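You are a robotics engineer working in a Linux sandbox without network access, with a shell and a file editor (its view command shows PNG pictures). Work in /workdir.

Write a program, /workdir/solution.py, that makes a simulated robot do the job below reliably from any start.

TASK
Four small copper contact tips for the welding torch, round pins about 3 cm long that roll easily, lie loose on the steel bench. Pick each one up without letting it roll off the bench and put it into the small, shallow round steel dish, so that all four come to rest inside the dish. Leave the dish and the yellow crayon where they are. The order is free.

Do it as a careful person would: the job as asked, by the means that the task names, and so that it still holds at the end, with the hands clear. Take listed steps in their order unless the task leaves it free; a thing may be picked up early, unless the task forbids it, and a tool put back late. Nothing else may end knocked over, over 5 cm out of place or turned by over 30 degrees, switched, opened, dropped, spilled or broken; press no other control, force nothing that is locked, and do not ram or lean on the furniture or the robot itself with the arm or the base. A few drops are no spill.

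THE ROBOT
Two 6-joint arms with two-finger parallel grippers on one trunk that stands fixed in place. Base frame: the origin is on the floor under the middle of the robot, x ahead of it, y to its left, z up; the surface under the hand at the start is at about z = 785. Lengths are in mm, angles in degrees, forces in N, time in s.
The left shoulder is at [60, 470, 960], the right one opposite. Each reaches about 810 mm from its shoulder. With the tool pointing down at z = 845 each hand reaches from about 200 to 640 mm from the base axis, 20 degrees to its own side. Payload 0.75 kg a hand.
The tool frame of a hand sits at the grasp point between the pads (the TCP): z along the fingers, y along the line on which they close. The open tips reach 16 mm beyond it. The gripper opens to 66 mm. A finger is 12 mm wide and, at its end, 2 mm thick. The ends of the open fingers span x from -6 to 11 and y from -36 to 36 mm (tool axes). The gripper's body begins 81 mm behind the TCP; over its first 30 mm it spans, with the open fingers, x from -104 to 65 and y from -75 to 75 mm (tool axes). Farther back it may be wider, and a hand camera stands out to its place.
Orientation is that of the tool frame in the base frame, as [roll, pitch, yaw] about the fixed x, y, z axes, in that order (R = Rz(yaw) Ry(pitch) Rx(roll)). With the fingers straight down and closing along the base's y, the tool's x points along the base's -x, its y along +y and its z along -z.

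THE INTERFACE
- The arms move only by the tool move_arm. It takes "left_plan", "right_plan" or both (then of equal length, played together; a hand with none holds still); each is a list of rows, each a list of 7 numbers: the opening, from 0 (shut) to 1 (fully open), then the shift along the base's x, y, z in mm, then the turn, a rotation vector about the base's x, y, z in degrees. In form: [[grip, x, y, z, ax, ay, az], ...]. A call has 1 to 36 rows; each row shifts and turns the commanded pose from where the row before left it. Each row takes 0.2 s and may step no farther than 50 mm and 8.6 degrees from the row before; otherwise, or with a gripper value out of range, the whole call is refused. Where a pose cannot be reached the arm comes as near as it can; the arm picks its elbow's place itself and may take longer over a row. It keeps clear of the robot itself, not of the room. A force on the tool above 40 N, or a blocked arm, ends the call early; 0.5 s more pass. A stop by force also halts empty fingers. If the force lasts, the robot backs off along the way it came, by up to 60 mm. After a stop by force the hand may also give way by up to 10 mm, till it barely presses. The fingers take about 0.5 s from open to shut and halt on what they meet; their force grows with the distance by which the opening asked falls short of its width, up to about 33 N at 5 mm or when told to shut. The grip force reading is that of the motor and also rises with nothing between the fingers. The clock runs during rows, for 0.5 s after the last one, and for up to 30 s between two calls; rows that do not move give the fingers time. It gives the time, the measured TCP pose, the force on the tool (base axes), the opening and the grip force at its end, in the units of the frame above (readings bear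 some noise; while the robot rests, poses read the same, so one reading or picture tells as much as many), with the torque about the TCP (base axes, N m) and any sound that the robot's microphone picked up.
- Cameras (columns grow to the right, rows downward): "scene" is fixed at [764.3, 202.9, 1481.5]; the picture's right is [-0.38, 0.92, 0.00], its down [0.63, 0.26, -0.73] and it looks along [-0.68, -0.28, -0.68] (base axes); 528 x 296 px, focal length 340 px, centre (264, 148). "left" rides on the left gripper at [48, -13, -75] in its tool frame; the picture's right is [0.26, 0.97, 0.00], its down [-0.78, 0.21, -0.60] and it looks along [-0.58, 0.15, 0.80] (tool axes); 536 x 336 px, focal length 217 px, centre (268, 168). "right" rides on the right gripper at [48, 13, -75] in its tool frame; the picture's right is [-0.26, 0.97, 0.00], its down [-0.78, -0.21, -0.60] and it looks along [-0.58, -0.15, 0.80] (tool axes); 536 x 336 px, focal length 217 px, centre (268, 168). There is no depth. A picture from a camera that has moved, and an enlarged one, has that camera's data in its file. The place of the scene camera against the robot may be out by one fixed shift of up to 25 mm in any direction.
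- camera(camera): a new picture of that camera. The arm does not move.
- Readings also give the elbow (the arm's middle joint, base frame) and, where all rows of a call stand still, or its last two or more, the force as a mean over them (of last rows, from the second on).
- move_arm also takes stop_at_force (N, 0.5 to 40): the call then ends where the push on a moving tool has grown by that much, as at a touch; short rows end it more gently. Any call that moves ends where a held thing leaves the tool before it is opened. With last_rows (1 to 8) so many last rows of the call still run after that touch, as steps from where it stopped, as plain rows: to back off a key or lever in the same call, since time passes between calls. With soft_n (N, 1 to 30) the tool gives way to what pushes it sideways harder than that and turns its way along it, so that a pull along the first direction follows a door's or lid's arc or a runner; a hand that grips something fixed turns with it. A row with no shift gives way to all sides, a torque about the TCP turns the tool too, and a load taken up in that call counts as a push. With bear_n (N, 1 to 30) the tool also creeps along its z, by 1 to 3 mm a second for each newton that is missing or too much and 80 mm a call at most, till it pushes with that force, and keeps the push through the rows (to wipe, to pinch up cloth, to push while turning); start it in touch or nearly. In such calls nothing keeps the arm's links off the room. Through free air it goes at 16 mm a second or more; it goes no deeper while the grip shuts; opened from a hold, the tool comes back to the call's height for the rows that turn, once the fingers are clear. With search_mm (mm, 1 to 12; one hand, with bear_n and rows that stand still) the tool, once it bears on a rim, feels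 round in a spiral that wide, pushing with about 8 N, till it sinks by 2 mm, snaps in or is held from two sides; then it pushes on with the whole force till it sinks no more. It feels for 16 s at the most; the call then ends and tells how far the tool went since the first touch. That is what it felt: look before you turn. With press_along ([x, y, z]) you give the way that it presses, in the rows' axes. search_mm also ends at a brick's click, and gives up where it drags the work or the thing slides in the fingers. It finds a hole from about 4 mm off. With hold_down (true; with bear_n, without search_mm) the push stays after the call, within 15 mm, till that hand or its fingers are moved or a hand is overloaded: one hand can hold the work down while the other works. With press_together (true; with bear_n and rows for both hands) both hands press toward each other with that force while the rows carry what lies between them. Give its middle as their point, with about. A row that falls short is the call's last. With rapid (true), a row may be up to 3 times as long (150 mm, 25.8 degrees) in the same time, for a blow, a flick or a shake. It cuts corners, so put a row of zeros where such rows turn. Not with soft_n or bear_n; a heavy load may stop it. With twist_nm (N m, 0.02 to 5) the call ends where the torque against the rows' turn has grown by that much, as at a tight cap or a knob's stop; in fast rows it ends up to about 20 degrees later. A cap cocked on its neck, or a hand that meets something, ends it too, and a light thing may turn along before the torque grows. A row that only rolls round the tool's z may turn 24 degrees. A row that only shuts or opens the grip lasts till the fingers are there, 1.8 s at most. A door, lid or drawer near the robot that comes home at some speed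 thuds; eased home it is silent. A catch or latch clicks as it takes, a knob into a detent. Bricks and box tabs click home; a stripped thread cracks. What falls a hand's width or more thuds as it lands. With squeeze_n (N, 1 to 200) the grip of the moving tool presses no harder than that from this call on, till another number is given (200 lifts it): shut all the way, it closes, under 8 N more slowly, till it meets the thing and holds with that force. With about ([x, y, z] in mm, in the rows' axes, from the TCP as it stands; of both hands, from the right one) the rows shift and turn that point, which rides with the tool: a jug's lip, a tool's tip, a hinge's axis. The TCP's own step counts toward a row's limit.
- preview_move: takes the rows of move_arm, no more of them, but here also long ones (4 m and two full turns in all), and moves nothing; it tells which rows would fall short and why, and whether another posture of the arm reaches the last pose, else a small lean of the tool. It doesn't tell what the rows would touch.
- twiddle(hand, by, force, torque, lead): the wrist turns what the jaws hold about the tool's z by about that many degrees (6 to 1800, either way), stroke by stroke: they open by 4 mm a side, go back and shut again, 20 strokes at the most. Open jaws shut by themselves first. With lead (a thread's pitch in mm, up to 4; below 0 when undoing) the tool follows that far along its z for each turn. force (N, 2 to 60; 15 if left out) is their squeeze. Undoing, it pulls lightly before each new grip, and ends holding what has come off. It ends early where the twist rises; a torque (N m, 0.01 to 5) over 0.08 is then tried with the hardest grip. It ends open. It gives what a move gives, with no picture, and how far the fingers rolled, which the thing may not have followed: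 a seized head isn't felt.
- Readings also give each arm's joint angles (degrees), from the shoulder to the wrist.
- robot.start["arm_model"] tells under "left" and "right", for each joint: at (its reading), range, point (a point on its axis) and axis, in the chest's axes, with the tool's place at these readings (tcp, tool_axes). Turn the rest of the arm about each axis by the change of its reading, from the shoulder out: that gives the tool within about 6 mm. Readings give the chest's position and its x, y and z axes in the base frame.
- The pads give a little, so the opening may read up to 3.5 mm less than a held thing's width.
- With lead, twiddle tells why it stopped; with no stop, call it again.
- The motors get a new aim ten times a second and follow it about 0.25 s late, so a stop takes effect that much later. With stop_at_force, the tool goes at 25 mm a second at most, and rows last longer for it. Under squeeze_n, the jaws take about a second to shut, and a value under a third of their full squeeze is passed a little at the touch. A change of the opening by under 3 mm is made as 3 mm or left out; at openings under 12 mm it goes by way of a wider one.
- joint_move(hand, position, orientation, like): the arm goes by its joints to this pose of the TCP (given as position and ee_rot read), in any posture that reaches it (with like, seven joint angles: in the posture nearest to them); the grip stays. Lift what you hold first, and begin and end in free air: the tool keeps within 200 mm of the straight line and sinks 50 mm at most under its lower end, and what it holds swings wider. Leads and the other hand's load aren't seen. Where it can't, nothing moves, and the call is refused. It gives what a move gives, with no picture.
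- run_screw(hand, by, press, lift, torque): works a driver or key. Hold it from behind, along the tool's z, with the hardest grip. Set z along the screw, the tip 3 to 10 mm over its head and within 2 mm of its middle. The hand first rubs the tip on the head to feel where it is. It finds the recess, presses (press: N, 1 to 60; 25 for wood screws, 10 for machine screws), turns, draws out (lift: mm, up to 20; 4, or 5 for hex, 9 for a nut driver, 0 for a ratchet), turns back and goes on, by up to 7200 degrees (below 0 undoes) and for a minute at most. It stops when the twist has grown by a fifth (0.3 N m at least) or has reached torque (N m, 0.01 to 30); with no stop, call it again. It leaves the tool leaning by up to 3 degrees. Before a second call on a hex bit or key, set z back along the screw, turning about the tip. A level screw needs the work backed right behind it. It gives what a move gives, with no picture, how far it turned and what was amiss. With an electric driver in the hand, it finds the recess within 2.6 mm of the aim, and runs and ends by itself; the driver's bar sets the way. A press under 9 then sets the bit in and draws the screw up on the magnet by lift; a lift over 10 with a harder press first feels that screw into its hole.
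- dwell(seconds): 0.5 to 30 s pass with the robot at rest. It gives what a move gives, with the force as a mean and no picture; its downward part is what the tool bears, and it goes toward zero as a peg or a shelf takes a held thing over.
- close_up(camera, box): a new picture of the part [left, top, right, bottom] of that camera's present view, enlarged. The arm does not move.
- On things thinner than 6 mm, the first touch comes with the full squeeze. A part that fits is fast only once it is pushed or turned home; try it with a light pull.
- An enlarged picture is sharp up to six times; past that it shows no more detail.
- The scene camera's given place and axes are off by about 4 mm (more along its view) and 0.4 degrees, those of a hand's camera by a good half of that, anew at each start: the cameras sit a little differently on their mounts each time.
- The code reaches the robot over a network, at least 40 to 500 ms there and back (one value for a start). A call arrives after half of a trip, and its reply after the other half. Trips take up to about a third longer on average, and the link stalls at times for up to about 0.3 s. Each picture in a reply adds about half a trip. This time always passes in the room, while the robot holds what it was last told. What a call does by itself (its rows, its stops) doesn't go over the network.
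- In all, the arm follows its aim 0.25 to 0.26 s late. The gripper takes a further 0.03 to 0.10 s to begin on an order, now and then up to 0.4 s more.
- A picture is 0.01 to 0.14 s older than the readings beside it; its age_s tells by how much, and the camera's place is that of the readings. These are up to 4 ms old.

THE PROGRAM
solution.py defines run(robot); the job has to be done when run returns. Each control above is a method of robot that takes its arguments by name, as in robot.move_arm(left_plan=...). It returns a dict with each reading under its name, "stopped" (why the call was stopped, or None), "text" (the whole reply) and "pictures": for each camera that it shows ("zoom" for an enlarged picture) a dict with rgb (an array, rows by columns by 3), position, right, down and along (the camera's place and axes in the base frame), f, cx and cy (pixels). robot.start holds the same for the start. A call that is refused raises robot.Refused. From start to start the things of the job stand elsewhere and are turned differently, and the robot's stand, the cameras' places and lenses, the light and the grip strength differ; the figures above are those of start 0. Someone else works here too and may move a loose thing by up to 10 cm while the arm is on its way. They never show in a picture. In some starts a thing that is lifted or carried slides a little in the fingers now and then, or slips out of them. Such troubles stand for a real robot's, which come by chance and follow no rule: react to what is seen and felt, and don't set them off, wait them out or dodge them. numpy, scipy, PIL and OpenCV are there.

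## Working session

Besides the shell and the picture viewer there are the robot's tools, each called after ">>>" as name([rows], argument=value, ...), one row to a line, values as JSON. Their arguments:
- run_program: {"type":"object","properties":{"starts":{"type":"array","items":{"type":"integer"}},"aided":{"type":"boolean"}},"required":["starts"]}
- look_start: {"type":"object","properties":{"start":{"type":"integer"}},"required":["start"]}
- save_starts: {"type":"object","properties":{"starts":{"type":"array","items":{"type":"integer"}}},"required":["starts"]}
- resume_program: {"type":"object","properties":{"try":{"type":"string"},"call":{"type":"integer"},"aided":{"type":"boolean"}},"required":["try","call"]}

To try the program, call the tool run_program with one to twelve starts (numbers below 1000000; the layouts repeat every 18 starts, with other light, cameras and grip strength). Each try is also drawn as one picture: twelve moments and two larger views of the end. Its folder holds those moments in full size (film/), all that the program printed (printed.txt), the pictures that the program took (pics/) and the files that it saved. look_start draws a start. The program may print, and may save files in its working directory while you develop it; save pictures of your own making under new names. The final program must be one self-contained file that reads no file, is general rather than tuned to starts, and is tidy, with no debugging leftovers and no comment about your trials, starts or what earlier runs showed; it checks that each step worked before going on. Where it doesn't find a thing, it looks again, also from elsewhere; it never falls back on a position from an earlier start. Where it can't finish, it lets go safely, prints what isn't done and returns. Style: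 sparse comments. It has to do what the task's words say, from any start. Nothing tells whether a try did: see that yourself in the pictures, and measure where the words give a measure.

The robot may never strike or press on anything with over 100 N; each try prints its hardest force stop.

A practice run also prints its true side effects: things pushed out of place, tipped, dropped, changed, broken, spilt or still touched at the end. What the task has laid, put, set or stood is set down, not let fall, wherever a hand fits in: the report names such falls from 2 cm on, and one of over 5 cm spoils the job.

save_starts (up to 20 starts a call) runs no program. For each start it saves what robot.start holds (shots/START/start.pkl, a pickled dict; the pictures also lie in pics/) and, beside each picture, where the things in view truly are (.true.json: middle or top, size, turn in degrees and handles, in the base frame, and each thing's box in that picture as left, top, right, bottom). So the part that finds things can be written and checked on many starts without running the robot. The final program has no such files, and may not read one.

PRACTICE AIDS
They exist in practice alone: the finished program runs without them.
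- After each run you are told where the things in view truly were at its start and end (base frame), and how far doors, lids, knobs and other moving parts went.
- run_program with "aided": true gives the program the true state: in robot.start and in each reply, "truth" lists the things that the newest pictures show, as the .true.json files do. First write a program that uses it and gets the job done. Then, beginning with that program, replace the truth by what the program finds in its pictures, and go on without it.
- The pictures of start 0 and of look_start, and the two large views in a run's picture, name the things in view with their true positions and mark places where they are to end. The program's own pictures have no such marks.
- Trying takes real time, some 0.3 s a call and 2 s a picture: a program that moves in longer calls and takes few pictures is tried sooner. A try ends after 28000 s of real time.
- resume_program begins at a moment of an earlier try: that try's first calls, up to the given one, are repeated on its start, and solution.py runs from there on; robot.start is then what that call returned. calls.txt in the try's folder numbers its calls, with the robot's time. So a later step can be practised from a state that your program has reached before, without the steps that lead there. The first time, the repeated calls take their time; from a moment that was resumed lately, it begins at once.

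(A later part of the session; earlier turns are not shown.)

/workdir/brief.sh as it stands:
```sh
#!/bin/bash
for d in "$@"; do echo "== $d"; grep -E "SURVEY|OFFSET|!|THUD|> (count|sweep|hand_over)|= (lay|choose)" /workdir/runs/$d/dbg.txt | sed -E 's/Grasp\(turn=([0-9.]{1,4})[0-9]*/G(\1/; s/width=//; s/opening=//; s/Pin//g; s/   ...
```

```bash
cd /workdir && wc -l sol.py && awk 'length>120' sol.py && sed -n 1,330p sol.py
```

```text
955 sol.py
"""Pick four copper contact tips off the bench and lay them in the steel dish."""
import itertools
from dataclasses import dataclass, replace

import cv2
import numpy as np
from scipy.ndimage import map_coordinates, maximum_filter
from scipy.optimize import minimize
from scipy.spatial.transform import Rotation

PIN_COUNT = 4
BENCH = 785.0
STOCK_HEIGHT = 55.0  # of the other things that stand on it
WORK_LOW, WORK_HIGH = np.array([170.0, -600.0]), np.array([640.0, 560.0])

PIN_RADIUS, PIN_LENGTH = 3.6, 28.0
PIN_PROFILE = ([-14, -8.1, -7.9, 7, 14], [2.2, 2.2, 3.8, 3.8, 2.2])  # stem, body, nose
RIM_RADIUS, RIM_HEIGHT = 73.0, 41.0
FLOOR_RADIUS, FLOOR_HEIGHT = 59.0, 13.5

TIP = np.array([3.5, 0.0, 16.0])  # middle of the fingers' end edges, tool frame
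HOUSING = np.r_[np.mgrid[-104:65:7j, -75:75:7j, -81:-80].reshape(3, -1).T,  # gripper's body and camera
                np.mgrid[66:67, -35:35:5j, -60:-59].reshape(3, -1).T]
FULL_GAP = 66.0
WRIST_BACK = 216.0
EASY_REACH, FULL_REACH = 555.0, 590.0  # shoulder to wrist
MAX_LEAN = 25
MAX_TWIST = np.radians(152)
SQUEEZE = 15
SINKING_PUSH, BLOCKED_PUSH = 4.5, 13.0  # upward force as read: from friction alone, and against something
LOOK_HEIGHT, CARRY_HEIGHT = 110.0, 62.0
MAX_TRIES = 5
UP = np.array([0.0, 0.0, 1.0])


class Setback(Exception):
    """A step did not work; the job goes on from a fresh look."""


class Dropped(Setback):
    pass


# Geometry

def heading(angle):
    return np.array([np.cos(angle), np.sin(angle)])


def bearing(vector):
    return np.arctan2(vector[1], vector[0])


def wrap(angle, period=2 * np.pi):
    return (angle + period / 2) % period - period / 2


def length(vectors):
    return np.linalg.norm(vectors, axis=-1)


def at_height(xy, z):
    xy = np.asarray(xy, float)
    return np.concatenate([xy, np.full(xy.shape[:-1] + (1,), z)], axis=-1)


def circle(centre, radius, count=72):
    return np.asarray(centre) + radius * heading(np.arange(count) * 2 * np.pi / count).T


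def tool_rotation(yaw, lean=0, roll=0):
    """Fingers down, camera looking along yaw; lean and roll (degrees) swing the fingers ahead and to the left."""
    return Rotation.from_euler("yxz", [*np.radians([-lean, roll]), yaw]).as_matrix() @ np.diag([-1.0, 1, -1])


def backed(point, rotation, height):
    """The point drawn back along the fingers until it is that much higher."""
    return point + rotation[:, 2] / rotation[2, 2] * height


def view_past_rim(eye, pin, dish):
    """By how much the lines of sight to a pin miss the dish's rim."""
    share = (RIM_HEIGHT - PIN_RADIUS) / (eye[2] - BENCH - PIN_RADIUS)
    return length(pin.points() * (1 - share) + eye[:2] * share - dish).min() - RIM_RADIUS - PIN_RADIUS


def finger(gap, side, height):
    """Corners of one finger's section at this height over its end, tool frame."""
    front, back = 8 + 0.23 * height, -1 - 0.46 * height
    inner, outer = gap / 2 + 0.5, gap / 2 + 2 + 0.4 * height
    corners = [[front, outer], [front, inner], [back, inner + 0.12 * height], [back, outer]]
    return at_height(corners, TIP[2] - height) * [1, side, 1]


@dataclass(eq=False)
class Pin:
    xy: np.ndarray
    angle: float
    score: float = 0.0
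    from_scene: bool = False

    def points(self):
        return self.xy + np.linspace(-12, 12, 7)[:, None] * heading(self.angle)

    def distance(self, points):
        return length(np.asarray(points)[..., None, :] - self.points()).min(-1)

    def shifted(self, shift):
        return replace(self, xy=self.xy + shift)


def scene_error(pin, guess):
    """How far a pin lies from where the scene camera saw it, unless it has plainly been moved since."""
    return (pin.xy - guess.xy) * (guess.from_scene and length(pin.xy - guess.xy) < 45)


def distinct(pins, apart=5):
    kept = []
    for pin in sorted(pins, key=lambda p: -p.score):
        if all(np.mean(other.distance(pin.points()) < apart) < 0.3 for other in kept):
            kept.append(pin)
    return kept


# Vision

class View:
    """A picture with its camera; `hidden` marks pixels that are not to be searched."""

    def __init__(self, picture, shift=(0, 0, 0)):
        self.rgb = np.asarray(picture["rgb"]).astype(np.float32)
        self.eye = np.asarray(picture["position"], float) + shift
        self.axes = np.array([picture["right"], picture["down"], picture["along"]], float)
        self.f = float(picture["f"])
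        self.centre = np.array([picture["cx"], picture["cy"]], float)
        self.size = np.array(self.rgb.shape[1::-1])
        self.hidden = np.zeros(self.rgb.shape[:2], np.uint8)

    def project(self, points):
        local = (np.asarray(points, float) - self.eye) @ self.axes.T
        return self.centre + self.f * local[..., :2] / np.maximum(local[..., 2:], 1e-3)

    def locate(self, pixels, z):
        rays = at_height((np.asarray(pixels, float) - self.centre) / self.f, 1.0) @ self.axes
        return (self.eye + rays * (z - self.eye[2]) / np.minimum(rays[..., 2:], -0.05))[..., :2]

    def box(self, pixel, zoom):
        span = self.size / zoom
        corner = np.clip(pixel - span / 2, 0, self.size - span)
        return [int(round(v)) for v in (*corner, *(corner + span))]

    def hide(self, points):
        if ((points - self.eye) @ self.axes[2]).min() > 5:
            cv2.fillConvexPoly(self.hidden, cv2.convexHull(self.project(points).astype(np.int32)), 1)

    def hide_dish(self, centre, doubt=0):
        self.hide(np.r_[at_height(circle(centre, RIM_RADIUS + 2 - doubt), BENCH + RIM_HEIGHT),
                        at_height(circle(centre, FLOOR_RADIUS - 3 - doubt), BENCH)])


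class Plan:
    """Part of a view redrawn as seen from above, on the level plane z."""

    def __init__(self, view, low, high, z, step):
        corners = view.locate(view.size * [[0, 0], [1, 0], [0, 1], [1, 1]], z)
        self.low = np.maximum(low, corners.min(0))
        high = np.maximum(np.minimum(high, corners.max(0)), self.low + 40)
        self.step = step
        self.xy = np.dstack(np.meshgrid(*(np.arange(a, b, step) for a, b in zip(self.low, high)), indexing="ij"))
        pixels = np.clip(view.project(at_height(self.xy, z)) - 0.5, -9, 9999).astype(np.float32)
        pixels_per_step = step * view.f / length(at_height((self.low + high) / 2, z) - view.eye)
        source = cv2.GaussianBlur(view.rgb, (0, 0), max(0.5, 0.45 * pixels_per_step))
        rgb = cv2.remap(source, pixels, None, cv2.INTER_LINEAR, borderMode=cv2.BORDER_REPLICATE)
        self.seen = cv2.remap(1 - view.hidden, pixels, None, cv2.INTER_NEAREST) > 0
        red, green, blue = np.moveaxis(np.log(rgb + 8), 2, 0)
        self.grey = np.log(rgb.mean(2) + 8)
        self.warmth, self.redness = red - blue, red - green
        self.yellow = self.seen & (green - blue > 0.28) & (green - blue > 0.62 * self.warmth)

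    def sample(self, image, xy):
        return map_coordinates(image, np.moveaxis((xy - self.low) / self.step, -1, 0), order=1)

    def excess(self, image, window=36):
        """The image less its local median, unseen parts being filled in from around them."""
        weight = self.seen.astype(np.float32)
        total, share = (cv2.GaussianBlur(a, (0, 0), 8 / self.step) for a in (image * weight, weight))
        image = np.where(self.seen, image, total / (share + 1e-6))
        low, span = image.min(), np.ptp(image) + 1e-6
        coded = ((image - low) * 255 / span + 0.5).astype(np.uint8)
        median = cv2.medianBlur(coded, int(window / self.step) | 1) * span / 255 + low
        return ((image - median) * self.seen).astype(np.float32)


def pin_outline(pose, slant, margins):
    """Silhouettes of a lying pin in a plan, grown by each margin.

    The pose is x, y, turn and stretch, the last two in mm at the pin's end;
    slant is the run of the line of sight per unit of height.
    """
    half = PIN_LENGTH / 2
    axis, side = heading(pose[2] / half), heading(pose[2] / half + np.pi / 2)
    scale, widen = 1 + pose[3] / half, np.hypot(1, slant @ side)
    margins = np.array(margins)[:, None]
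    stations, across = np.linspace(-13, 13, 18), np.linspace(-1.3, 1.3, 5) * widen
    r = np.interp(stations, *PIN_PROFILE) * widen * scale + margins
    end = (half + 2 * abs(slant @ axis)) * scale + margins + 0 * across
    u = np.hstack([stations * scale + 0 * r] * 2 + [end, -end])
    v = np.hstack([r, -r] + [across + 0 * end] * 2)
    return pose[:2] + u[..., None] * axis + v[..., None] * side


def bar_kernel(angle, step):
    reach = int(20 / step)
    grid = np.dstack(np.mgrid[-reach:reach + 1, -reach:reach + 1]) * step
    u, v = abs(grid @ heading(angle)), abs(grid @ heading(angle + np.pi / 2))
    inner = (u < 12) & (v < 3.3)
    ring = (u < 19) & (v < 9) & ((u > 16) | (v > 5.5))
    return (inner / inner.sum() - ring / ring.sum()).astype(np.float32)


def fit_pin(plan, likeness, xy, angle, slant):
    """Pose and contrast of the outline that best parts pin from ground."""
    def cost(pose):
        bands = plan.sample(likeness, pin_outline(pose, slant, (-1.5, -0.7, 0.9, 1.8)))
        return bands[2:].mean() - bands[:2].mean() + 0.01 * pose[3] ** 2

    fits = []
    for flip in (0, np.pi):
        start = np.r_[xy, (angle + flip) * PIN_LENGTH / 2, 0]
        simplex = start + np.r_[np.zeros((1, 4)), 1.2 * np.eye(4)]
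        fits.append(minimize(cost, start, method="Nelder-Mead",
                             options=dict(initial_simplex=simplex, xatol=0.1, fatol=0.003, maxfev=120)))
    best = min(fits, key=lambda fit: fit.fun)
    return best.x, -best.fun


def find_pins(view, low, high, step=0.7, dish=None, glare=True):
    """Pins on the bench or, given its centre, on the dish's floor; best first.

    Glare can turn a pin's top face white, so brightness counts as well as colour unless that is switched off.
    """
    z = BENCH + PIN_RADIUS + (0 if dish is None else FLOOR_HEIGHT)
    plan = Plan(view, low, high, z, step)
    if dish is not None:
        plan.seen &= length(plan.xy - dish) < FLOOR_RADIUS + 7
    if plan.seen.sum() * step ** 2 < 600:
        return []
    warm, red, bright = plan.excess(plan.warmth), plan.excess(plan.redness), plan.excess(plan.grey) * glare
    likeness = np.clip(np.maximum(warm, 0) / (0.3 if dish is None else 0.15) + np.maximum(bright - 0.08, 0) / 0.3, 0, 1)
    likeness[cv2.dilate(plan.yellow.astype(np.uint8), np.ones((5, 5))) > 0] = 0
    angles = np.arange(16) * np.pi / 16
    response = np.array([cv2.filter2D(likeness, -1, bar_kernel(a, step)) for a in angles])
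    best = response.max(0)
    peaks = np.argwhere((best > 0.12) & (best == maximum_filter(best, int(5 / step) | 1)))
    colour = np.array([cv2.filter2D(np.clip(warm, 0, 0.3), -1, bar_kernel(a, step)) for a in angles]).max(0)
    pins = []
    for i, j in sorted(peaks, key=lambda p: -colour[tuple(p)])[:14]:
        slant = (plan.xy[i, j] - view.eye[:2]) / (view.eye[2] - z)
        pose, contrast = fit_pin(plan, likeness, plan.xy[i, j], angles[response[:, i, j].argmax()], slant)
        outlines = pin_outline(pose, slant, (-1.5, -0.7, 1.3, 2.4))
        greys, warmths = (plan.sample(image, outlines) for image in (plan.grey, plan.warmth))
        copper = np.percentile(warmths[:2].mean(0) - warmths[2:].mean(0), 70)
        edge = np.percentile(np.hypot(greys[:2].mean(0) - greys[2], 2 * (warmths[:2].mean(0) - warmths[2])), 25)
        visible = plan.sample(plan.seen.astype(np.float32), outlines[1]).mean()
        if dish is None:
            yellowish = plan.sample(red - 0.2 * warm, outlines[:2]).mean() < 0
            real = contrast > 0.28 and copper > 0.06 and edge > 0.13 and not yellowish
        else:
            real = contrast > 0.35 and copper > 0.04 and length(pose[:2] - dish) < FLOOR_RADIUS - 1
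        if real and visible > 0.85:
            pins.append(Pin(pose[:2], pose[2] * 2 / PIN_LENGTH, contrast))
            if dish is not None:  # they lie close there, and no part of one may count for another
                cells = np.round((outlines[2] - plan.low) / step).astype(np.int32)[:, ::-1]
                cv2.fillConvexPoly(likeness, cv2.convexHull(np.ascontiguousarray(cells)), 0)
    return distinct(pins)


def find_crayon(view, low, high):
    plan = Plan(view, low, high, BENCH + 5, 2.0)
    return plan.xy[cv2.morphologyEx(plan.yellow.astype(np.uint8), cv2.MORPH_OPEN, np.ones((2, 2))) > 0]


def find_dish(view, low, high, least_seen=0.35, step=1.25):
    """Centre of the dish, from its round rim and the bright steel within; None if it is not in view."""
    plan = Plan(view, low - 100, high + 100, BENCH + RIM_HEIGHT, step)
    slopes = np.array([np.gradient(cv2.GaussianBlur(c, (0, 0), 0.7), step) for c in (plan.grey, 3 * plan.warmth)])
    seen = cv2.erode(plan.seen.astype(np.uint8), np.ones((5, 5))).astype(np.float32)
    (rows, columns), pad, count = seen.shape, int(80 / step), 72
    radii = RIM_RADIUS + np.array([-2.5, 0, 2.5])
    votes, cover = np.zeros((2, len(radii), rows, columns), np.float32)
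    padded = np.pad(seen, pad)
    for normal in circle((0, 0), 1, count):
        across = np.hypot(*(slopes[:, 0] * normal[0] + slopes[:, 1] * normal[1]))
        along = np.hypot(*(slopes[:, 1] * normal[0] - slopes[:, 0] * normal[1]))
        edge = np.tanh(np.maximum(across - 1.5 * along - 0.01, 0) / 0.04).astype(np.float32)
        edge = np.pad(cv2.GaussianBlur(cv2.dilate(edge, np.ones((3, 3))), (0, 0), 0.8) * seen, pad)
        for k, radius in enumerate(radii):
            i, j = np.round(pad + normal * radius / step).astype(int)
            votes[k] += edge[i:i + rows, j:j + columns]
            cover[k] += padded[i:i + rows, j:j + columns]
    score = (votes / np.maximum(cover + 4, least_seen * count)).max(0)
    peaks = np.argwhere((score > 0.6) & (score == maximum_filter(score, 15)))
    for i, j in sorted(peaks, key=lambda p: -score[tuple(p)])[:6]:
        distance = length(plan.xy - plan.xy[i, j]) - RIM_RADIUS
        inside, around = plan.seen & (distance < -6), plan.seen & (distance > 6) & (distance < 40)
        if inside.any() and around.any() and np.median(plan.grey[inside]) > np.median(plan.grey[around]) + 0.03:
            return plan.xy[i, j]
    return None


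def camera_offset(view, position, rotation, gap):
    """Shift of a hand camera, in tool axes, that lays the fingers' known outline on their picture."""
    grey = np.log(cv2.GaussianBlur(view.rgb.mean(2), (0, 0), 0.6) + 8)
    depth = (position + rotation @ TIP - view.eye) @ view.axes[2]
    pixels_per_mm = view.f / depth
    points, normals = [], []
    for side in (-1, 1):
        end, above = (view.project(position + finger(gap, side, h) @ rotation.T) for h in (0, 10))
        middle = np.r_[end, above].mean(0)
        for a, b in ((above[0], end[0]), (end[1], end[2]), (end[2], above[2])):
            normal = np.array([a[1] - b[1], b[0] - a[0]]) / length(b - a)
            points += list(np.linspace(a, b, 10)[1:-1] - 0.5)
            normals += [normal * np.sign(normal @ ((a + b) / 2 - middle))] * 8
    shifts = np.dstack(np.mgrid[-6:6.1:0.25, -6:6.1:0.25]).reshape(-1, 1, 2)
    outside, inside = (map_coordinates(grey, (points + (shifts + s * np.array(normals)) * pixels_per_mm).T[::-1],
                                       order=1, mode="nearest") for s in (0.5, -0.5))
    score = np.tanh((outside - inside) / 0.25).mean(0)
    return -rotation.T @ (shifts[score.argmax(), 0] @ view.axes[:2]), score.max()
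```

```bash
cd /workdir && sed -n 330,660p sol.py
```

```text
# Motion

class Arm:
    """One arm, steered by the middle of its fingertips and corrected on its readings."""

    def __init__(self, robot, name):
        self.robot, self.name = robot, name
        start = robot.start
        self.shoulder = (np.array(start["arm_model"][name]["point"][1]) @ np.array(start["chest axes"])
                         + start["chest position"])
        self.side = np.sign(self.shoulder[1])
        self.opening = FULL_GAP
        self.held_width = 0.0
        self.height_error = 0.0
        self.camera_offsets = []
        self.parked = False
        self.read(start)
        camera = View(start["pictures"][name])
        self.camera_place = self.rotation.T @ (camera.eye - self.position)
        self.camera_axes = camera.axes @ self.rotation

    def read(self, reply):
        self.position = np.array(reply[f"{self.name}_position"], float)
        self.rotation = Rotation.from_euler("xyz", reply[f"{self.name}_ee_rot"], degrees=True).as_matrix()
        self.gap = reply[f"{self.name}_finger_gap"]
        self.push = reply[f"{self.name}_contact_force"][2]

    @property
    def tip(self):
        return self.position + self.rotation @ TIP - self.height_error * UP

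    @property
    def height(self):
        return self.tip[2] - BENCH

    @property
    def yaw(self):
        return bearing(self.rotation[:, 1]) - np.pi / 2

    def outward(self, xy):
        return bearing(xy - self.shoulder[:2])

    def stretch(self, tip, rotation):
        return length(tip - WRIST_BACK * rotation[:, 2] - self.shoulder)

    def pose_over(self, point, height, yaw):
        """Tip and rotation that aim at a point from this height, leaning no more than the reach demands."""
        for lean in range(MAX_LEAN + 1):
            rotation = tool_rotation(yaw, *lean * heading(self.outward(point[:2]) - yaw))
            tip = backed(point, rotation, height)
            if max(self.stretch(tip, rotation), self.stretch(point, rotation) - height / 4) < EASY_REACH:
                break
        return tip, rotation

    def reaches(self, point):
        return self.stretch(point, tool_rotation(self.outward(point[:2]), MAX_LEAN)) < EASY_REACH + 15

    def eye(self, tip, rotation):
        return tip + rotation @ (self.camera_place - TIP)

    def hide_hand(self, view, body):
        fingers = [np.r_[finger(self.gap, side, 0), finger(self.gap, side, 72)] for side in (-1, 1)]
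        for part in fingers + [np.r_[HOUSING, HOUSING - 60 * UP, fingers[0][4:], fingers[1][4:]]] * body:
            view.hide(self.position + part @ self.rotation.T)

    def move(self, shift=(0, 0, 0), turn=(0, 0, 0), stride=40, rest=0, **options):
        shift, turn = np.asarray(shift, float), np.asarray(turn, float)
        count = int(np.clip(np.ceil(max(length(shift) / stride, length(turn) / 8)), 1, 36 - rest))
        grip = self.opening / FULL_GAP
        rows = [[grip, *(shift / count).tolist(), *(turn / count).tolist()]] * count + [[grip] + [0.0] * 6] * rest
        reply = self.robot.move_arm(**{f"{self.name}_plan": rows}, **options)
        self.read(reply)
        self.parked = False
        if self.held_width and self.gap < 0.45 * self.held_width:
            self.held_width = 0.0
            raise Dropped("a tip slipped from the fingers")
        if reply["stopped"] and "left the tool" not in reply["stopped"]:
            raise Setback(reply["stopped"])

    def error(self, tip, rotation):
        shift = tip + self.height_error * UP - rotation @ TIP - self.position
        return shift, Rotation.from_matrix(rotation @ self.rotation.T).as_rotvec(degrees=True)

    def go(self, tip, rotation, within=6.0, tries=3, stride=40):
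        """Move to a pose; False if the fingers come down on something on the way."""
        # The wrist cannot roll through the side that faces its shoulder, so long turns go the other way.
        outward = self.outward(self.tip[:2])
        now, then = (wrap(yaw - outward) for yaw in (self.yaw, bearing(rotation[:, 1]) - np.pi / 2))
        if abs(then - now) > np.radians(150):
            self.move(turn=np.degrees(then - now) / 2 * UP)
        for _ in range(tries):
            self.move(*self.error(tip, rotation), stride=stride, rest=1)
            shift, turn = self.error(tip, rotation)
            if self.push > BLOCKED_PUSH or (length(shift) < within and length(turn) < 4):
                break
        return self.push <= BLOCKED_PUSH

    def rise(self, height, stride=20):
        """Draw the fingers back along their length until they are this high over the bench."""
        rotation = self.rotation
        for _ in range(4):
            missing = height - self.height
            if missing < 3:
                break
            # Friction swallows the first part of a move that reverses the joints.
            self.move(backed(UP * np.clip(self.push + 8, 0, 14), rotation, missing), stride=stride)

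    def set_opening(self, opening, **options):
        self.opening = opening
        self.move(rest=3, **options)

    def touch_down(self, target, rotation, overshoot):
        """Creep down on a point until the fingers stop under a growing push; True if they do.

        Joint friction swamps the force reading, so the touch is told mainly by the halt.
        """
        free_push, halts, waits = [SINKING_PUSH], 0, 0
        for _ in range(60):
            before = self.tip[2]
            height = before - target[2]
            if height < -overshoot:
                return False
            shift, turn = self.error(backed(target, rotation, height), rotation)
            drop = 3.0 if height > 7 else 1.5
            if 4 < height < 10 and length(shift[:2]) > 1.5 and waits < 5:
                drop, waits = 0.0, waits + 1
            level = max(np.median(free_push), SINKING_PUSH - 1)
            slack = max(level - 5 - self.push, 0)  # left in the joints from rising
            gain = 0.0 if halts else 0.8
            step = backed(gain * np.clip(shift * [1, 1, 0], -4, 4) - slack * UP, rotation, -drop)
            self.move(step, 0.6 * gain * turn)
            if before - self.tip[2] > 0.45 * max(drop, 1):
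                free_push.append(self.push)
                halts = 0
            elif drop and self.push > level + 1:
                halts += 1
            if (halts >= 2 and self.push > level + 4) or (halts and self.push > level + 9):
                if self.push > level + 7:
                    self.move(UP * min((self.push - level - 4) / 3, 4))
                return True
        return False

    def park(self):
        if not self.parked:
            self.rise(LOOK_HEIGHT)
            self.opening = FULL_GAP
            self.go(np.array([235, 330 * self.side, BENCH + 280]), tool_rotation(0), within=30)
            self.parked = True

    def look(self, point=None, zoom=1, calibrate=False):
        """A hand camera picture, enlarged around a point if one is given, with the fingers masked."""
        if point is None:
            picture = self.robot.camera(camera=self.name)["pictures"][self.name]
        else:
            frame = View(self.robot.start["pictures"][self.name])
            frame.eye = self.position + self.rotation @ self.camera_place
            frame.axes = self.camera_axes @ self.rotation.T
            box = frame.box(frame.project(point), zoom)
            picture = self.robot.close_up(camera=self.name, box=box)["pictures"]["zoom"]
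        view = View(picture)
        self.rotation = Rotation.from_matrix(view.axes.T @ self.camera_axes).as_matrix()
        self.position = view.eye - self.rotation @ self.camera_place
        if calibrate:
            offset, quality = camera_offset(view, self.position, self.rotation, self.gap)
            if quality > 0.55:
                self.camera_offsets.append(offset)
        if self.camera_offsets:
            view.eye += self.rotation @ np.median(self.camera_offsets, axis=0)
        self.hide_hand(view, body=False)
        view.eye -= self.height_error * UP
        return view


@dataclass
class Grasp:
    turn: float  # of the tool from the pin's axis: across the pin, or end to end
    lean: float
    roll: float
    width: float
    opening: float
    cost: float
    room: float = 0.0

    def rotation(self, pin):
        return tool_rotation(pin.angle + self.turn, self.lean, self.roll)

    def point(self, pin, height=0):
        """Where the fingertips' middle is as their lowest corner meets the bench, or this high on the way there."""
        rotation = self.rotation(pin)
        lift = abs(rotation[2, :2]) @ [4.5, self.opening / 2 + 2]
        return backed(at_height(pin.xy, BENCH + PIN_RADIUS), rotation, lift + height - PIN_RADIUS)

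    def placed(self, pin, points):
        return self.point(pin) + (points - TIP) @ self.rotation(pin).T

    def clearance(self, pin, dish, clutter):
        """Room left between the hand and the dish or low things on the bench."""
        def fingers(heights):
            corners = np.array([finger(self.opening, side, h) for h in heights for side in (-1, 1)])
            return self.placed(pin, np.linspace(corners, np.roll(corners, 1, axis=1), 4).reshape(-1, 3))

        points = np.r_[fingers(range(0, 70, 5)), self.placed(pin, HOUSING) - 5 * UP]
        height = points[:, 2] - BENCH
        wall = np.interp(height, [0, FLOOR_HEIGHT, RIM_HEIGHT], [FLOOR_RADIUS, FLOOR_RADIUS + 3, RIM_RADIUS + 2])
        beside, above = length(points[:, :2] - dish) - wall, height - RIM_HEIGHT - 2
        room = np.where(above > 0, np.hypot(np.maximum(beside, 0), above), beside).min()
        if len(clutter):
            room = min(room, length(fingers((0, 8))[:, None, :2] - clutter).min() - 1)
        return room


def grasps():
    """All ways to take a pin, the plainest first."""
    tilts = itertools.product((0, 8, -8, 14, -14, 20, -20, 26, 33), (0, 10, -10, 20, -20))
    options = []
    for (lean, roll), quarter, slack in itertools.product(tilts, range(4), (17, 10)):
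        endwise = quarter % 2
        if not (endwise and roll):
            width = PIN_LENGTH if endwise else 2 * PIN_RADIUS
            cost = abs(lean) / 4 + abs(roll) / 2.5 + 8 * endwise + (17 - slack) / 3
            options.append(Grasp(quarter * np.pi / 2, lean, roll, width, width + slack, cost))
    return sorted(options, key=lambda grasp: grasp.cost)


def wanted_room(failed):
    return 7 + 4 * len(failed)


def choose_grasp(arm, pin, dish, clutter, failed):
    """The plainest grasp in reach that keeps the hand clear and the pin in sight, and is unlike those that failed."""
    best, outward = None, arm.outward(pin.xy)
    for grasp in grasps():
        if best and grasp.cost > best.cost:
            break
        tip, rotation, yaw = grasp.point(pin), grasp.rotation(pin), pin.angle + grasp.turn
        stretch = max(arm.stretch(tip, rotation), arm.stretch(grasp.point(pin, 52), rotation) - 5)
        lowest = grasp.placed(pin, HOUSING)[:, 2].min() - BENCH
        if abs(wrap(yaw - outward)) > MAX_TWIST or stretch > FULL_REACH or lowest < 28:
            continue
        grasp.room = grasp.clearance(pin, dish, clutter)
        cramped = max(wanted_room(failed) - grasp.room, 0)
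        hidden = max(6 - view_past_rim(arm.eye(tip, rotation), pin, dish), 0)
        alike = sum(np.exp(-(Rotation.from_matrix(rotation @ r.T).magnitude() / 0.35) ** 2) for r in failed)
        grasp.cost += (abs(wrap(yaw - outward / 2)) + max(stretch - EASY_REACH, 0) / 5 + 2 * cramped + 5 * hidden
                       + max(STOCK_HEIGHT - lowest, 0) / 3 + alike * (4 + cramped / 2))
        if grasp.room > -28 and (not best or grasp.cost < best.cost):
            best = grasp
    return best


# The job

class Job:
    def __init__(self, robot):
        self.robot = robot
        self.arms = [Arm(robot, name) for name in ("left", "right")]
        self.scene_shift = np.zeros(2)
        self.dish = None
        self.loose = []
        self.contents = []  # pins in the dish, from its centre
        self.delivered = 0
        self.crayon = np.zeros((0, 2))
        self.failures = []  # place of the pin, rotation of the hand

    def scene(self, box=None):
        if box is None:
            picture = self.robot.camera(camera="scene")["pictures"]["scene"]
        else:
            picture = self.robot.close_up(camera="scene", box=box)["pictures"]["zoom"]
        view = View(picture, at_height(self.scene_shift, 0))
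        for arm in self.arms:
            arm.hide_hand(view, body=True)
        return view

    def correct_scene(self, error):
        """Shift what the scene camera tells by the error found on reaching a pin."""
        self.scene_shift, self.dish, self.crayon = self.scene_shift + error, self.dish + error, self.crayon + error
        self.loose = [pin.shifted(error) for pin in self.loose]
        self.failures = [(xy + error, rotation) for xy, rotation in self.failures]

    def engage(self, arm):
        for other in self.arms:
            if other is not arm:
                other.park()

    def failed_at(self, pin):
        return [rotation for xy, rotation in self.failures if length(pin.xy - xy) < 20]

    def note_loose(self, pins):
        tries = MAX_TRIES if len(self.contents) < PIN_COUNT else 2
        self.loose = [pin for pin in distinct(pins) if len(self.failed_at(pin)) < tries]

    def note_contents(self, view):
        pins = find_pins(view, self.dish - 75, self.dish + 75, 0.6, self.dish)
        self.contents = [pin.shifted(-self.dish) for pin in pins]

    def note_dish(self, view, radius, beyond=0):
        found = find_dish(view, self.dish - radius, self.dish + radius)
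        if found is not None and length(found - self.dish) >= beyond:
            self.dish = found
        return found is not None

    def survey(self):
        """Find the dish, what lies in it and what is still on the bench, with the arms out of the way."""
        self.engage(None)
        whole = self.scene()
        dish = find_dish(whole, WORK_LOW, WORK_HIGH, least_seen=0.6)
        if dish is not None:
            near = self.scene(whole.box(whole.project(at_height(dish, BENCH + 25)), 3.5))
            finer = find_dish(near, dish - 20, dish + 20, least_seen=0.6)
            self.dish = dish if finer is None else finer
            self.note_contents(near)
        elif self.dish is None:
            self.sweep()
            self.engage(None)
            if self.dish is None:
                raise Setback("the dish is nowhere to be seen")
        pins, crayon, span = [], [np.zeros((0, 2))], whole.size / 3
        for pixel in itertools.product(*(np.linspace(s / 2, 2.5 * s, 4) for s in span)):
            inner = whole.locate(pixel + span * np.mgrid[-1:2, -1:2].reshape(2, -1).T / 3, BENCH)
            if ((inner > WORK_LOW) & (inner < WORK_HIGH)).all(1).any():
                view = self.scene(whole.box(np.array(pixel), 3))
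                view.hide_dish(self.dish)
                pins += [replace(pin, from_scene=True) for pin in find_pins(view, WORK_LOW, WORK_HIGH)]
                crayon.append(find_crayon(view, WORK_LOW, WORK_HIGH))
        self.note_loose(pins)
        self.crayon = np.concatenate(crayon)

    def hover(self, arm, xy, height, yaw):
        arm.rise(LOOK_HEIGHT)
```

```bash
cd /workdir && sed -n 660,1000p sol.py
```

```text
        arm.rise(LOOK_HEIGHT)
        arm.opening = FULL_GAP
        arm.go(*arm.pose_over(at_height(xy, BENCH), height, yaw), within=15)

    def pins_near(self, view, near, radius, dish_seen):
        """Pins on the bench in a hand camera's view, given where that camera saw the dish."""
        if dish_seen is not None:
            view.hide_dish(dish_seen, doubt=4)
        if self.dish is not None:
            view.hide_dish(self.dish, doubt=25)
        return find_pins(view, np.maximum(near - radius, WORK_LOW), np.minimum(near + radius, WORK_HIGH))

    def count_from_above(self):
        """Look into the dish with a hand camera, from a few sides, and keep the fullest count."""
        arm = min(self.arms, key=lambda a: length(a.shoulder[:2] - self.dish))
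        self.engage(arm)
        best = self.contents
        for turn, back in ((0, 0), (1.0, 30), (-1.0, 30)):
            yaw = arm.outward(self.dish) + turn
            self.hover(arm, self.dish - back * heading(yaw), 150, yaw)
            if self.note_dish(arm.look(), 100):
                self.note_contents(arm.look(at_height(self.dish, BENCH + FLOOR_HEIGHT), 2))
                best = max(best, self.contents, key=len)
            if len(best) >= PIN_COUNT:
                break
        self.contents = best

    def search_stations(self):
        """Arm, place, height, yaw and points to look at: all over the bench, then under the dish's leaning wall."""
        route = [(x, 100) for x in (250, 335, 420, 505)] + [(x, 360) for x in (520, 430, 340, 250)]
        for arm, (x, y) in itertools.product(self.arms, route):
            spot = np.array([x, y * arm.side])
            yield arm, spot, 210, 0, [spot + [10, -90], spot + [10, 90]]
        if self.dish is not None:
            for arm, angle in itertools.product(self.arms[::-1], np.radians([155, 110, 65, 20])):
                away = heading(angle * arm.side)
                yield arm, self.dish + 105 * away, LOOK_HEIGHT, bearing(-away), [self.dish + 70 * away]

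    def sweep(self):
        """Search with the hand cameras until a loose tip and the dish are known."""
        for arm, spot, height, yaw, points in self.search_stations():
            self.engage(arm)
            self.hover(arm, spot, height, yaw)
            dish = find_dish(arm.look(), spot - 200, spot + 200)
            if self.dish is None:
                self.dish = dish
            views = [arm.look(at_height(point, BENCH), 2) for point in points]
            self.note_loose([pin for view in views for pin in self.pins_near(view, spot, 200, dish)])
            if self.loose and self.dish is not None:
                return

    def serves_dish(self, arm):
        return arm.reaches(at_height(self.dish - 15 * heading(arm.outward(self.dish)), BENCH + FLOOR_HEIGHT))

    def choose_arm(self, pin):
        def cost(arm):
            grasp = choose_grasp(arm, pin, self.dish, [], self.failed_at(pin))
            to_pin, to_dish = (length(xy - arm.shoulder[:2]) for xy in (pin.xy, self.dish))
            return ((grasp.cost if grasp else 999) + (to_pin + max(to_dish - 600, 0)) / 30
                    + 20 * (not self.serves_dish(arm)))
        return min(self.arms, key=cost)

    def viewpoint(self, arm, pin, height):
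        """Where to aim, and at what yaw, to see a pin from above: along it, unless the dish would hide it."""
        outward = arm.outward(pin.xy)
        wish = pin.angle + len(self.failed_at(pin)) * np.pi / 3

        def cost(option):
            aim, yaw = option
            sight = view_past_rim(arm.eye(*arm.pose_over(at_height(aim, BENCH), height, yaw)), pin, self.dish)
            return (abs(wrap(yaw - wish, np.pi)) + abs(wrap(yaw - outward / 2)) / 4
                    + (pin.xy - aim) @ heading(yaw) / 40 + max(20 - sight, 0) / 3)

        yaws = [yaw for yaw in wish + np.arange(12) * np.pi / 6 if abs(wrap(yaw - outward)) < MAX_TWIST]
        return min(((pin.xy + ahead * heading(yaw), yaw) for yaw in yaws for ahead in (0.1 * height, -15, -40)),
                   key=cost)

    def approach(self, arm, guess):
        """Find the pin afresh from above; returns it and the points of low things around it, from its middle."""
        for height, zoom in ((LOOK_HEIGHT, 2), (220, 1.6)):
            aim, yaw = self.viewpoint(arm, guess, height)
            self.hover(arm, aim, height, yaw)
            whole = arm.look(calibrate=True)
            dish = find_dish(whole, guess.xy - 170, guess.xy + 170)
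            pins = self.pins_near(arm.look(at_height(guess.xy, BENCH), zoom), guess.xy, 130, dish)
            if pins:
                break
        else:
            raise Setback("a tip is not found where it was seen")

        def mismatch(pin):
            shift = pin.xy - guess.xy
            agreeing = sum(length(seen.xy - other.xy - shift) < 15 for seen in pins for other in self.loose)
            return length(shift) + 30 * abs(wrap(pin.angle - guess.angle, np.pi)) - 30 * agreeing

        pin = min(pins, key=mismatch)
        others = distinct(pins + [other.shifted(scene_error(pin, guess)) for other in self.loose])
        clutter = [other.points() for other in others if length(other.xy - pin.xy) > 7.5]
        return pin, np.concatenate([find_crayon(whole, pin.xy - 80, pin.xy + 80)] + clutter) - pin.xy

    def sight(self, arm, pin, tolerance, zoom):
        """The same pin, measured again from where the hand is now."""
        view = arm.look(at_height(pin.xy, BENCH) * 0.7 + arm.tip * 0.3, zoom)
        for glare in (True, False):  # lit bench between the fingers' shadows can pass for glare
            pins = find_pins(view, pin.xy - tolerance - 25, pin.xy + tolerance + 25, 0.5, glare=glare)
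            for found in sorted(pins, key=lambda p: length(p.xy - pin.xy)):
                turn = wrap(found.angle - pin.angle, np.pi)
                if length(found.xy - pin.xy) < tolerance and abs(turn) < 0.5:
                    return replace(found, angle=pin.angle + turn)
        raise Setback("a tip is not seen under the fingers")

    def descend(self, arm, grasp, pin, height):
        arm.opening = grasp.opening
        if not arm.go(grasp.point(pin, height), grasp.rotation(pin), within=4 + height / 10, stride=5 + height / 3):
            raise Setback("the fingers met something on the way down")

    def line_up(self, arm, guess):
        """Bring the fingers just over the pin, making sure of the dish's place before they pass its rim."""
        pin, clutter = self.approach(arm, guess)
        failed = self.failed_at(guess)
        for _ in range(3):
            grasp = choose_grasp(arm, pin, self.dish + scene_error(pin, guess), pin.xy + clutter, failed)
            if not grasp:
                break
            arm.rise(80)
            self.descend(arm, grasp, pin, 80)
            self.descend(arm, grasp, pin, 52)
            arm.look(calibrate=True)
            pin = self.sight(arm, pin, 28, 2)
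            self.note_dish(self.scene(), 120, beyond=8)
            dish = self.dish + scene_error(pin, guess)
            if grasp.clearance(pin, dish, pin.xy + clutter) > min(grasp.room, wanted_room(failed)) - 5:
                # Close by the dish, come down farther out and then in from the side, so as not to land on the rim.
                detour = min(wanted_room(failed) - grasp.clearance(pin, dish, []), 35)
                for height in (52, 17) if detour > 3 else ():
                    self.descend(arm, grasp, pin.shifted(detour * heading(bearing(pin.xy - dish))), height)
                self.descend(arm, grasp, pin, 15)
                return self.sight(arm, pin, 14, 2.5), grasp
        raise Setback("there is no way in for the fingers at a tip")

    def pick(self, arm, guess):
        arm.height_error = np.clip(arm.height_error, -1.5, 1.5)
        pin, grasp = self.line_up(arm, guess)
        drift = np.zeros(3)
        for allowed in (2.2, 2.2, 2.8, 3.5, 4.5):
            aim, rotation = grasp.point(pin) - 0.6 * drift, grasp.rotation(pin)
            touched = arm.touch_down(aim, rotation, overshoot=12)
            excess = arm.tip[2] - aim[2]
            if not touched or excess > 9:
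                raise Setback("the fingers did not come down on the bench")
            drift = np.clip(arm.tip - backed(aim, rotation, excess), -4, 4)
            arm.height_error += excess
            pin = self.sight(arm, pin, 12 + abs(excess), 3)
            along, across = abs((grasp.point(pin) - arm.tip)[:2] @ heading(arm.yaw + np.array([0, np.pi / 2])))
            if along < allowed and across < (grasp.opening - grasp.width) / 2 - 1.5:
                break
            # A high touch may have been on the pin itself.
            arm.height_error = min(arm.height_error, 2.5)
            arm.rise(14, stride=10)
        else:
            raise Setback("the fingers would not centre on a tip")
        arm.set_opening(0, squeeze_n=SQUEEZE)
        if not grasp.width - 3.5 < arm.gap < grasp.width + 1.5:
            raise Setback("the fingers missed a tip")
        arm.held_width = grasp.width
        self.correct_scene(scene_error(pin, guess))
        return pin

    def free_spot(self, arm):
        """A place on the dish's floor, from its centre, that is well away from the other tips."""
        yaw = arm.outward(self.dish)

        def merit(spot):
            footprint = np.r_[Pin(spot, yaw).points(), Pin(spot, yaw + np.pi / 2).points()]
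            room = min([pin.distance(footprint).min() for pin in self.contents] + [14])
            point = at_height(self.dish + spot, BENCH + FLOOR_HEIGHT)
            tip, rotation = arm.pose_over(point, RIM_HEIGHT - FLOOR_HEIGHT, yaw)
            overreach = max(arm.stretch(point, rotation) - EASY_REACH, 0)
            near_wall = max(length(tip[:2] - self.dish) - 27, 0)
            return 2 * room - 0.3 * abs(length(spot) - 22) - 0.6 * length((tip - point)[:2]) - overreach - 3 * near_wall

        return max((spot for radius in (5, 14, 22, 27) for spot in circle((0, 0), radius, 16)), key=merit)

    def carry(self, arm, xy, level):
        """Bring the held pin over a point of a surface at this level; returns the point."""
        # Unless the hand has just been rising, it sags as it sets off.
        height = np.clip(arm.height + 5, CARRY_HEIGHT, 100)
        arm.rise(height, stride=15)
        point = at_height(xy, BENCH + level)
        arm.go(*arm.pose_over(point, height - level, arm.outward(xy)), within=28, stride=30)
        return point

    def lay(self, arm, point):
        """Lower the held pin on to a surface and let go; False, and still holding, if none is felt there."""
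        tip, rotation = arm.pose_over(point, 18, arm.outward(point[:2]))
        arm.go(tip, rotation, within=7, tries=2, stride=15)
        if not arm.touch_down(point, rotation, overshoot=7) or arm.tip[2] > point[2] + 14:
            return False
        opening, arm.held_width = arm.held_width + 9, 0.0
        arm.set_opening(opening)
        arm.rise(LOOK_HEIGHT)
        return True

    def relocate_dish(self, arm):
        if self.note_dish(arm.look(), 110) or self.note_dish(self.scene(), 120):
            return
        arm.rise(170)
        if not self.note_dish(arm.look(), 150) and not self.note_dish(self.scene(), 150):
            raise Setback("the dish is no longer where it was seen")

    def deliver(self, arm):
        for _ in range(5):
            if not self.serves_dish(arm):
                return self.hand_over(arm)
            spot = self.free_spot(arm)
            self.carry(arm, self.dish + spot, FLOOR_HEIGHT)
            self.relocate_dish(arm)
            point = at_height(self.dish + spot, BENCH + FLOOR_HEIGHT)
            laid = Pin(spot, arm.yaw + np.pi / 2 * (arm.held_width == PIN_LENGTH))
            over_spot = length(arm.tip - backed(point, arm.rotation, arm.tip[2] - point[2])) < 30 and arm.height < 130
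            if over_spot and self.lay(arm, point):
                self.contents.append(laid)
                self.delivered += 1
                return
        raise Setback("the dish's floor could not be felt")

    def clear_spot(self):
        """A clear place on the bench that both arms reach."""
        def cost(xy):
            room = min([length(xy - self.dish) - RIM_RADIUS] + [pin.distance(xy) for pin in self.loose]
                       + list(length(self.crayon - xy)))
            return max(length(xy - a.shoulder[:2]) for a in self.arms) + 10 * max(60 - room, 0)

        return min(np.mgrid[330.0:470:10, -200:201:10].reshape(2, -1).T, key=cost)

    def hand_over(self, arm):
        xy = self.clear_spot()
        if not self.lay(arm, self.carry(arm, xy, 0)):
            raise Setback("the bench could not be felt")
        self.loose.append(Pin(xy, arm.yaw))

    def recover(self, arm, home):
        """After a setback, put back what is held and get the fingers clear."""
        for spot in (home, self.clear_spot()) * 2:
            try:
                if arm.held_width and self.lay(arm, self.carry(arm, spot, 0)):
                    return
                if not arm.held_width:
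                    if arm.opening == 0 and arm.height < 10:
                        arm.set_opening(arm.gap + 12)
                    return arm.rise(LOOK_HEIGHT)
            except (Setback, self.robot.Refused) as setback:
                print(f"Setback: {setback}")

    def transfer(self, guess):
        arm = self.choose_arm(guess)
        home = guess.xy
        try:
            self.engage(arm)
            home = self.pick(arm, guess).xy
            self.deliver(arm)
            return True
        except (Setback, self.robot.Refused) as setback:
            print(f"Setback: {setback}")
            if not isinstance(setback, Dropped):
                self.failures.append((home, arm.rotation))
            self.recover(arm, home)
            return False

    def work(self):
        """Look, move what is found and look again, until nothing is left; returns the count in the dish."""
        for _ in range(30):
            try:
                self.survey()
                if not self.loose and len(self.contents) < PIN_COUNT:
                    self.count_from_above()
                if not self.loose and min(len(self.contents), self.delivered) < PIN_COUNT:
                    self.sweep()
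                if not self.loose:
                    self.engage(None)
                    break
                while self.loose:
                    self.loose.sort(key=lambda pin: (len(self.failed_at(pin)), self.choose_arm(pin).parked))
                    if not self.transfer(self.loose.pop(0)):
                        break
            except (Setback, self.robot.Refused) as setback:
                print(f"Setback: {setback}")
        return len(self.contents)


def run(robot):
    count = Job(robot).work()
    if count >= PIN_COUNT:
        print("All four contact tips are in the dish.")
    else:
        print(f"Not done: only {count} of {PIN_COUNT} contact tips are seen in the dish.")
```

```bash
cd /workdir && ls runs | tail -15 && ./brief.sh runs/016_start308 | head -80; python3 -m pyflakes sol.py 2>&1 | head
```

```text
015_start210
015_start211
015_start212
016_start203
016_start212
016_start301
016_start302
016_start303
016_start304
016_start305
016_start306
016_start307
016_start308
016_start309
016_start310
== runs/016_start308
python3.13: No module named pyflakesgrep: /workdir/runs/runs/016_start308/dbg.txt: No such file or directory
```

```bash
cd /workdir && cat harness.py | head -120; cat brief.sh; ls runs/016_start308
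```

```text
# ---- debug harness ----
import pickle as _pk, functools as _ft, traceback as _tb, time as _time
_LOG=[]; _DBG=open('dbg.txt','w'); _depth=[0]
def _d(*a): print(' '*_depth[0],*a,file=_DBG,flush=True)
np.set_printoptions(precision=1,suppress=True,linewidth=200)
_stack=[]
class _Proxy:
    def __init__(s,r): s._r=r; s.start=r.start; s.Refused=r.Refused
    def __getattr__(s,n):
        f=getattr(s._r,n)
        def g(**k):
            r=f(**k)
            if n=='move_arm':
                h='left' if 'left_plan' in k else 'right'; rows=np.array(k[h+'_plan'])
                _d(h[0],r['time_s'],len(rows),rows[:,1:4].sum(0),'->',r[h+'_position'],r[h+'_ee_rot'],'F',r[h+'_contact_force'][2],'g',r[h+'_finger_gap'],(r['stopped'] or '')[:100],'THUD' if 'heard' in r['text'] else '')
                _LOG.append(('move',h,tuple(_stack),rows,None,{a:b for a,b in r.items() if a!='text'}))
            else:
                _d('pic',sum(e[0]=='pic' for e in _LOG),k)
                _LOG.append(('pic',k['camera'],tuple(_stack),list(r['pictures'].values())[0],r.get('truth'),k))
            return r
        return g
def _short(x):
    if isinstance(x,Grasp): return f'G(q{round(x.turn/1.57)} l{x.lean} r{x.roll} o{x.opening:.0f} room{x.room:.0f})'
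    if isinstance(x,Pin): return f'Pin({x.xy} {np.degrees(x.angle):.0f} s{x.score:.2f})'
    if isinstance(x,(list,tuple)): return '['+','.join(_short(y) for y in x)+']'
    if isinstance(x,np.ndarray) and x.size>6: return f'arr{x.shape}'
    return str(x)
def _wrap(owner,name):
    f=owner[name] if isinstance(owner,dict) else getattr(owner,name)
    def g(*a,**k):
        _stack.append(name)
        quiet=isinstance(owner,dict)
        if not quiet: _d('>',name); _depth[0]+=1
        try:
            r=f(*a,**k)
            if r is not None and (name!='choose_grasp' or 'line_up' in _stack): _d('=',name,_short(r))
            _LOG.append(('call',name,tuple(_stack),_short(r)))
            if name=='survey': _d('SURVEY',a[0].dish,'loose',_short(a[0].loose),'in',_short(a[0].contents))
            if name=='sight':
                arm=a[1]; _d('OFFSET',(r.xy-arm.tip[:2])@np.array([heading(arm.yaw),heading(arm.yaw+np.pi/2)]).T,'h',round(arm.tip[2]-BENCH,1),'herr',round(arm.height_error,1))
            return r
        except Exception as e:
            _d('!',name,repr(e)[:100]); raise
        finally:
            _stack.pop()
            if not quiet: _depth[0]-=1
    if isinstance(owner,dict): owner[name]=g
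    else: setattr(owner,name,g)
for _n in 'survey count_from_above sweep approach line_up sight pick carry lay relocate_dish deliver hand_over recover transfer'.split(): _wrap(Job,_n)
for _n in 'touch_down park'.split(): _wrap(Arm,_n)
for _n in 'find_pins find_dish camera_offset choose_grasp'.split(): _wrap(globals(),_n)
_run=run
#INJECT
def run(robot):
    _LOG.append(('start',robot.start))
    try: _run(_Proxy(robot))
    finally: _pk.dump(_LOG,open('log.pkl','wb'))
#!/bin/bash
for d in "$@"; do echo "== $d"; grep -E "SURVEY|OFFSET|!|THUD|> (count|sweep|hand_over)|= (lay|choose)" /workdir/runs/$d/dbg.txt | sed -E 's/Grasp\(turn=([0-9.]{1,4})[0-9]*/G(\1/; s/width=//; s/opening=//; s/Pin//g; s/  +/ /g; s/([0-9]\.[0-9]{2})[0-9]+/\1/g; s/OFFSET //; s/herr/e/' | awk '/^ ?\[/{printf "%s;", $0; next} /choose/{printf "%s", $0; next} {print}' | cut -c1-330; done
calls.txt
dbg.txt
film
film.png
log.pkl
pics
printed.txt
solution.py
```

```bash
cd /workdir && ./brief.sh 016_start308; grep -nE "find_dish|> lay|= lay|> carry|> pick|> touch_down|= touch_down" runs/016_start308/dbg.txt | cut -c1-150
```

```text
== 016_start308
 SURVEY [338.8 -61.2] loose [([ 486.6 -133.9] 154 s0.79),([448.2 202.8] 304 s0.79),([404.6 212. ] 131 s0.69),([ 293. -366.2] 55 s0.68)] in []
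 = choose_grasp G(q2 l0 r0 o24 room39) [-2.7 0.6] h 55.3 e 0.0; [-2.9 1.4] h 14.6 e 0.0; [-1.6 -0.8] h -0.3 e -0.8; = lay True
 = choose_grasp G(q0 l0 r0 o24 room119) [-0.4 0.4] h 52.1 e -0.8; [-1. 2.] h 15.6 e -0.8; [-2.5 -0.2] h -0.3 e -0.0; [ 0.7 -2.3] h 0.1 e -0.3; = lay True
 = choose_grasp G(q0 l0 r0 o24 room17) [-0. -2.5] h 49.8 e 0.0; [ 1.2 -3.4] h 16.0 e 0.0; [-1.2 -2.3] h -0.2 e 0.1; = lay True
 = choose_grasp G(q2 l0 r0 o24 room98) [ 0.3 -3. ] h 51.3 e 0.1; [ 0.5 -3.5] h 14.7 e 0.1; [-0.5 -2.7] h -0.1 e 0.2; = lay True
 SURVEY [347.5 -66.2] loose [] in [([ 20.4 -24.5] 125 s0.76),([-12.7 -14.3] 302 s0.73),([25.1 8. ] 216 s0.71),([ 3.4 28.4] 59 s0.65)]
7:  = find_dish [340. -60.]
9:  = find_dish [338.8 -61.2]
32:  > pick
59:   > touch_down
70:    = touch_down True
79:   > carry
86:    = find_dish [349.1 -69. ]
87:   > lay
90:    > touch_down
106:     = touch_down True
110:    = lay True
114:  > pick
135:    = find_dish [346.6 -70.3]
143:   > touch_down
155:    = touch_down True
162:   > touch_down
173:    = touch_down True
182:   > carry
188:    = find_dish [351.9 -63.4]
189:   > lay
191:    > touch_down
207:     = touch_down True
211:    = lay True
216:  > pick
236:    = find_dish [346.9 -67.2]
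244:   > touch_down
255:    = touch_down True
264:   > carry
271:    = find_dish [356.5 -76.6]
272:   > lay
274:    > touch_down
289:     = touch_down True
293:    = lay True
297:  > pick
318:    = find_dish [350.2 -71.6]
326:   > touch_down
336:    = touch_down True
345:   > carry
352:    = find_dish [356.7 -70.6]
353:   > lay
355:    > touch_down
367:     = touch_down True
371:    = lay True
378:  = find_dish [347.5 -65. ]
380:  = find_dish [347.5 -66.2]
```

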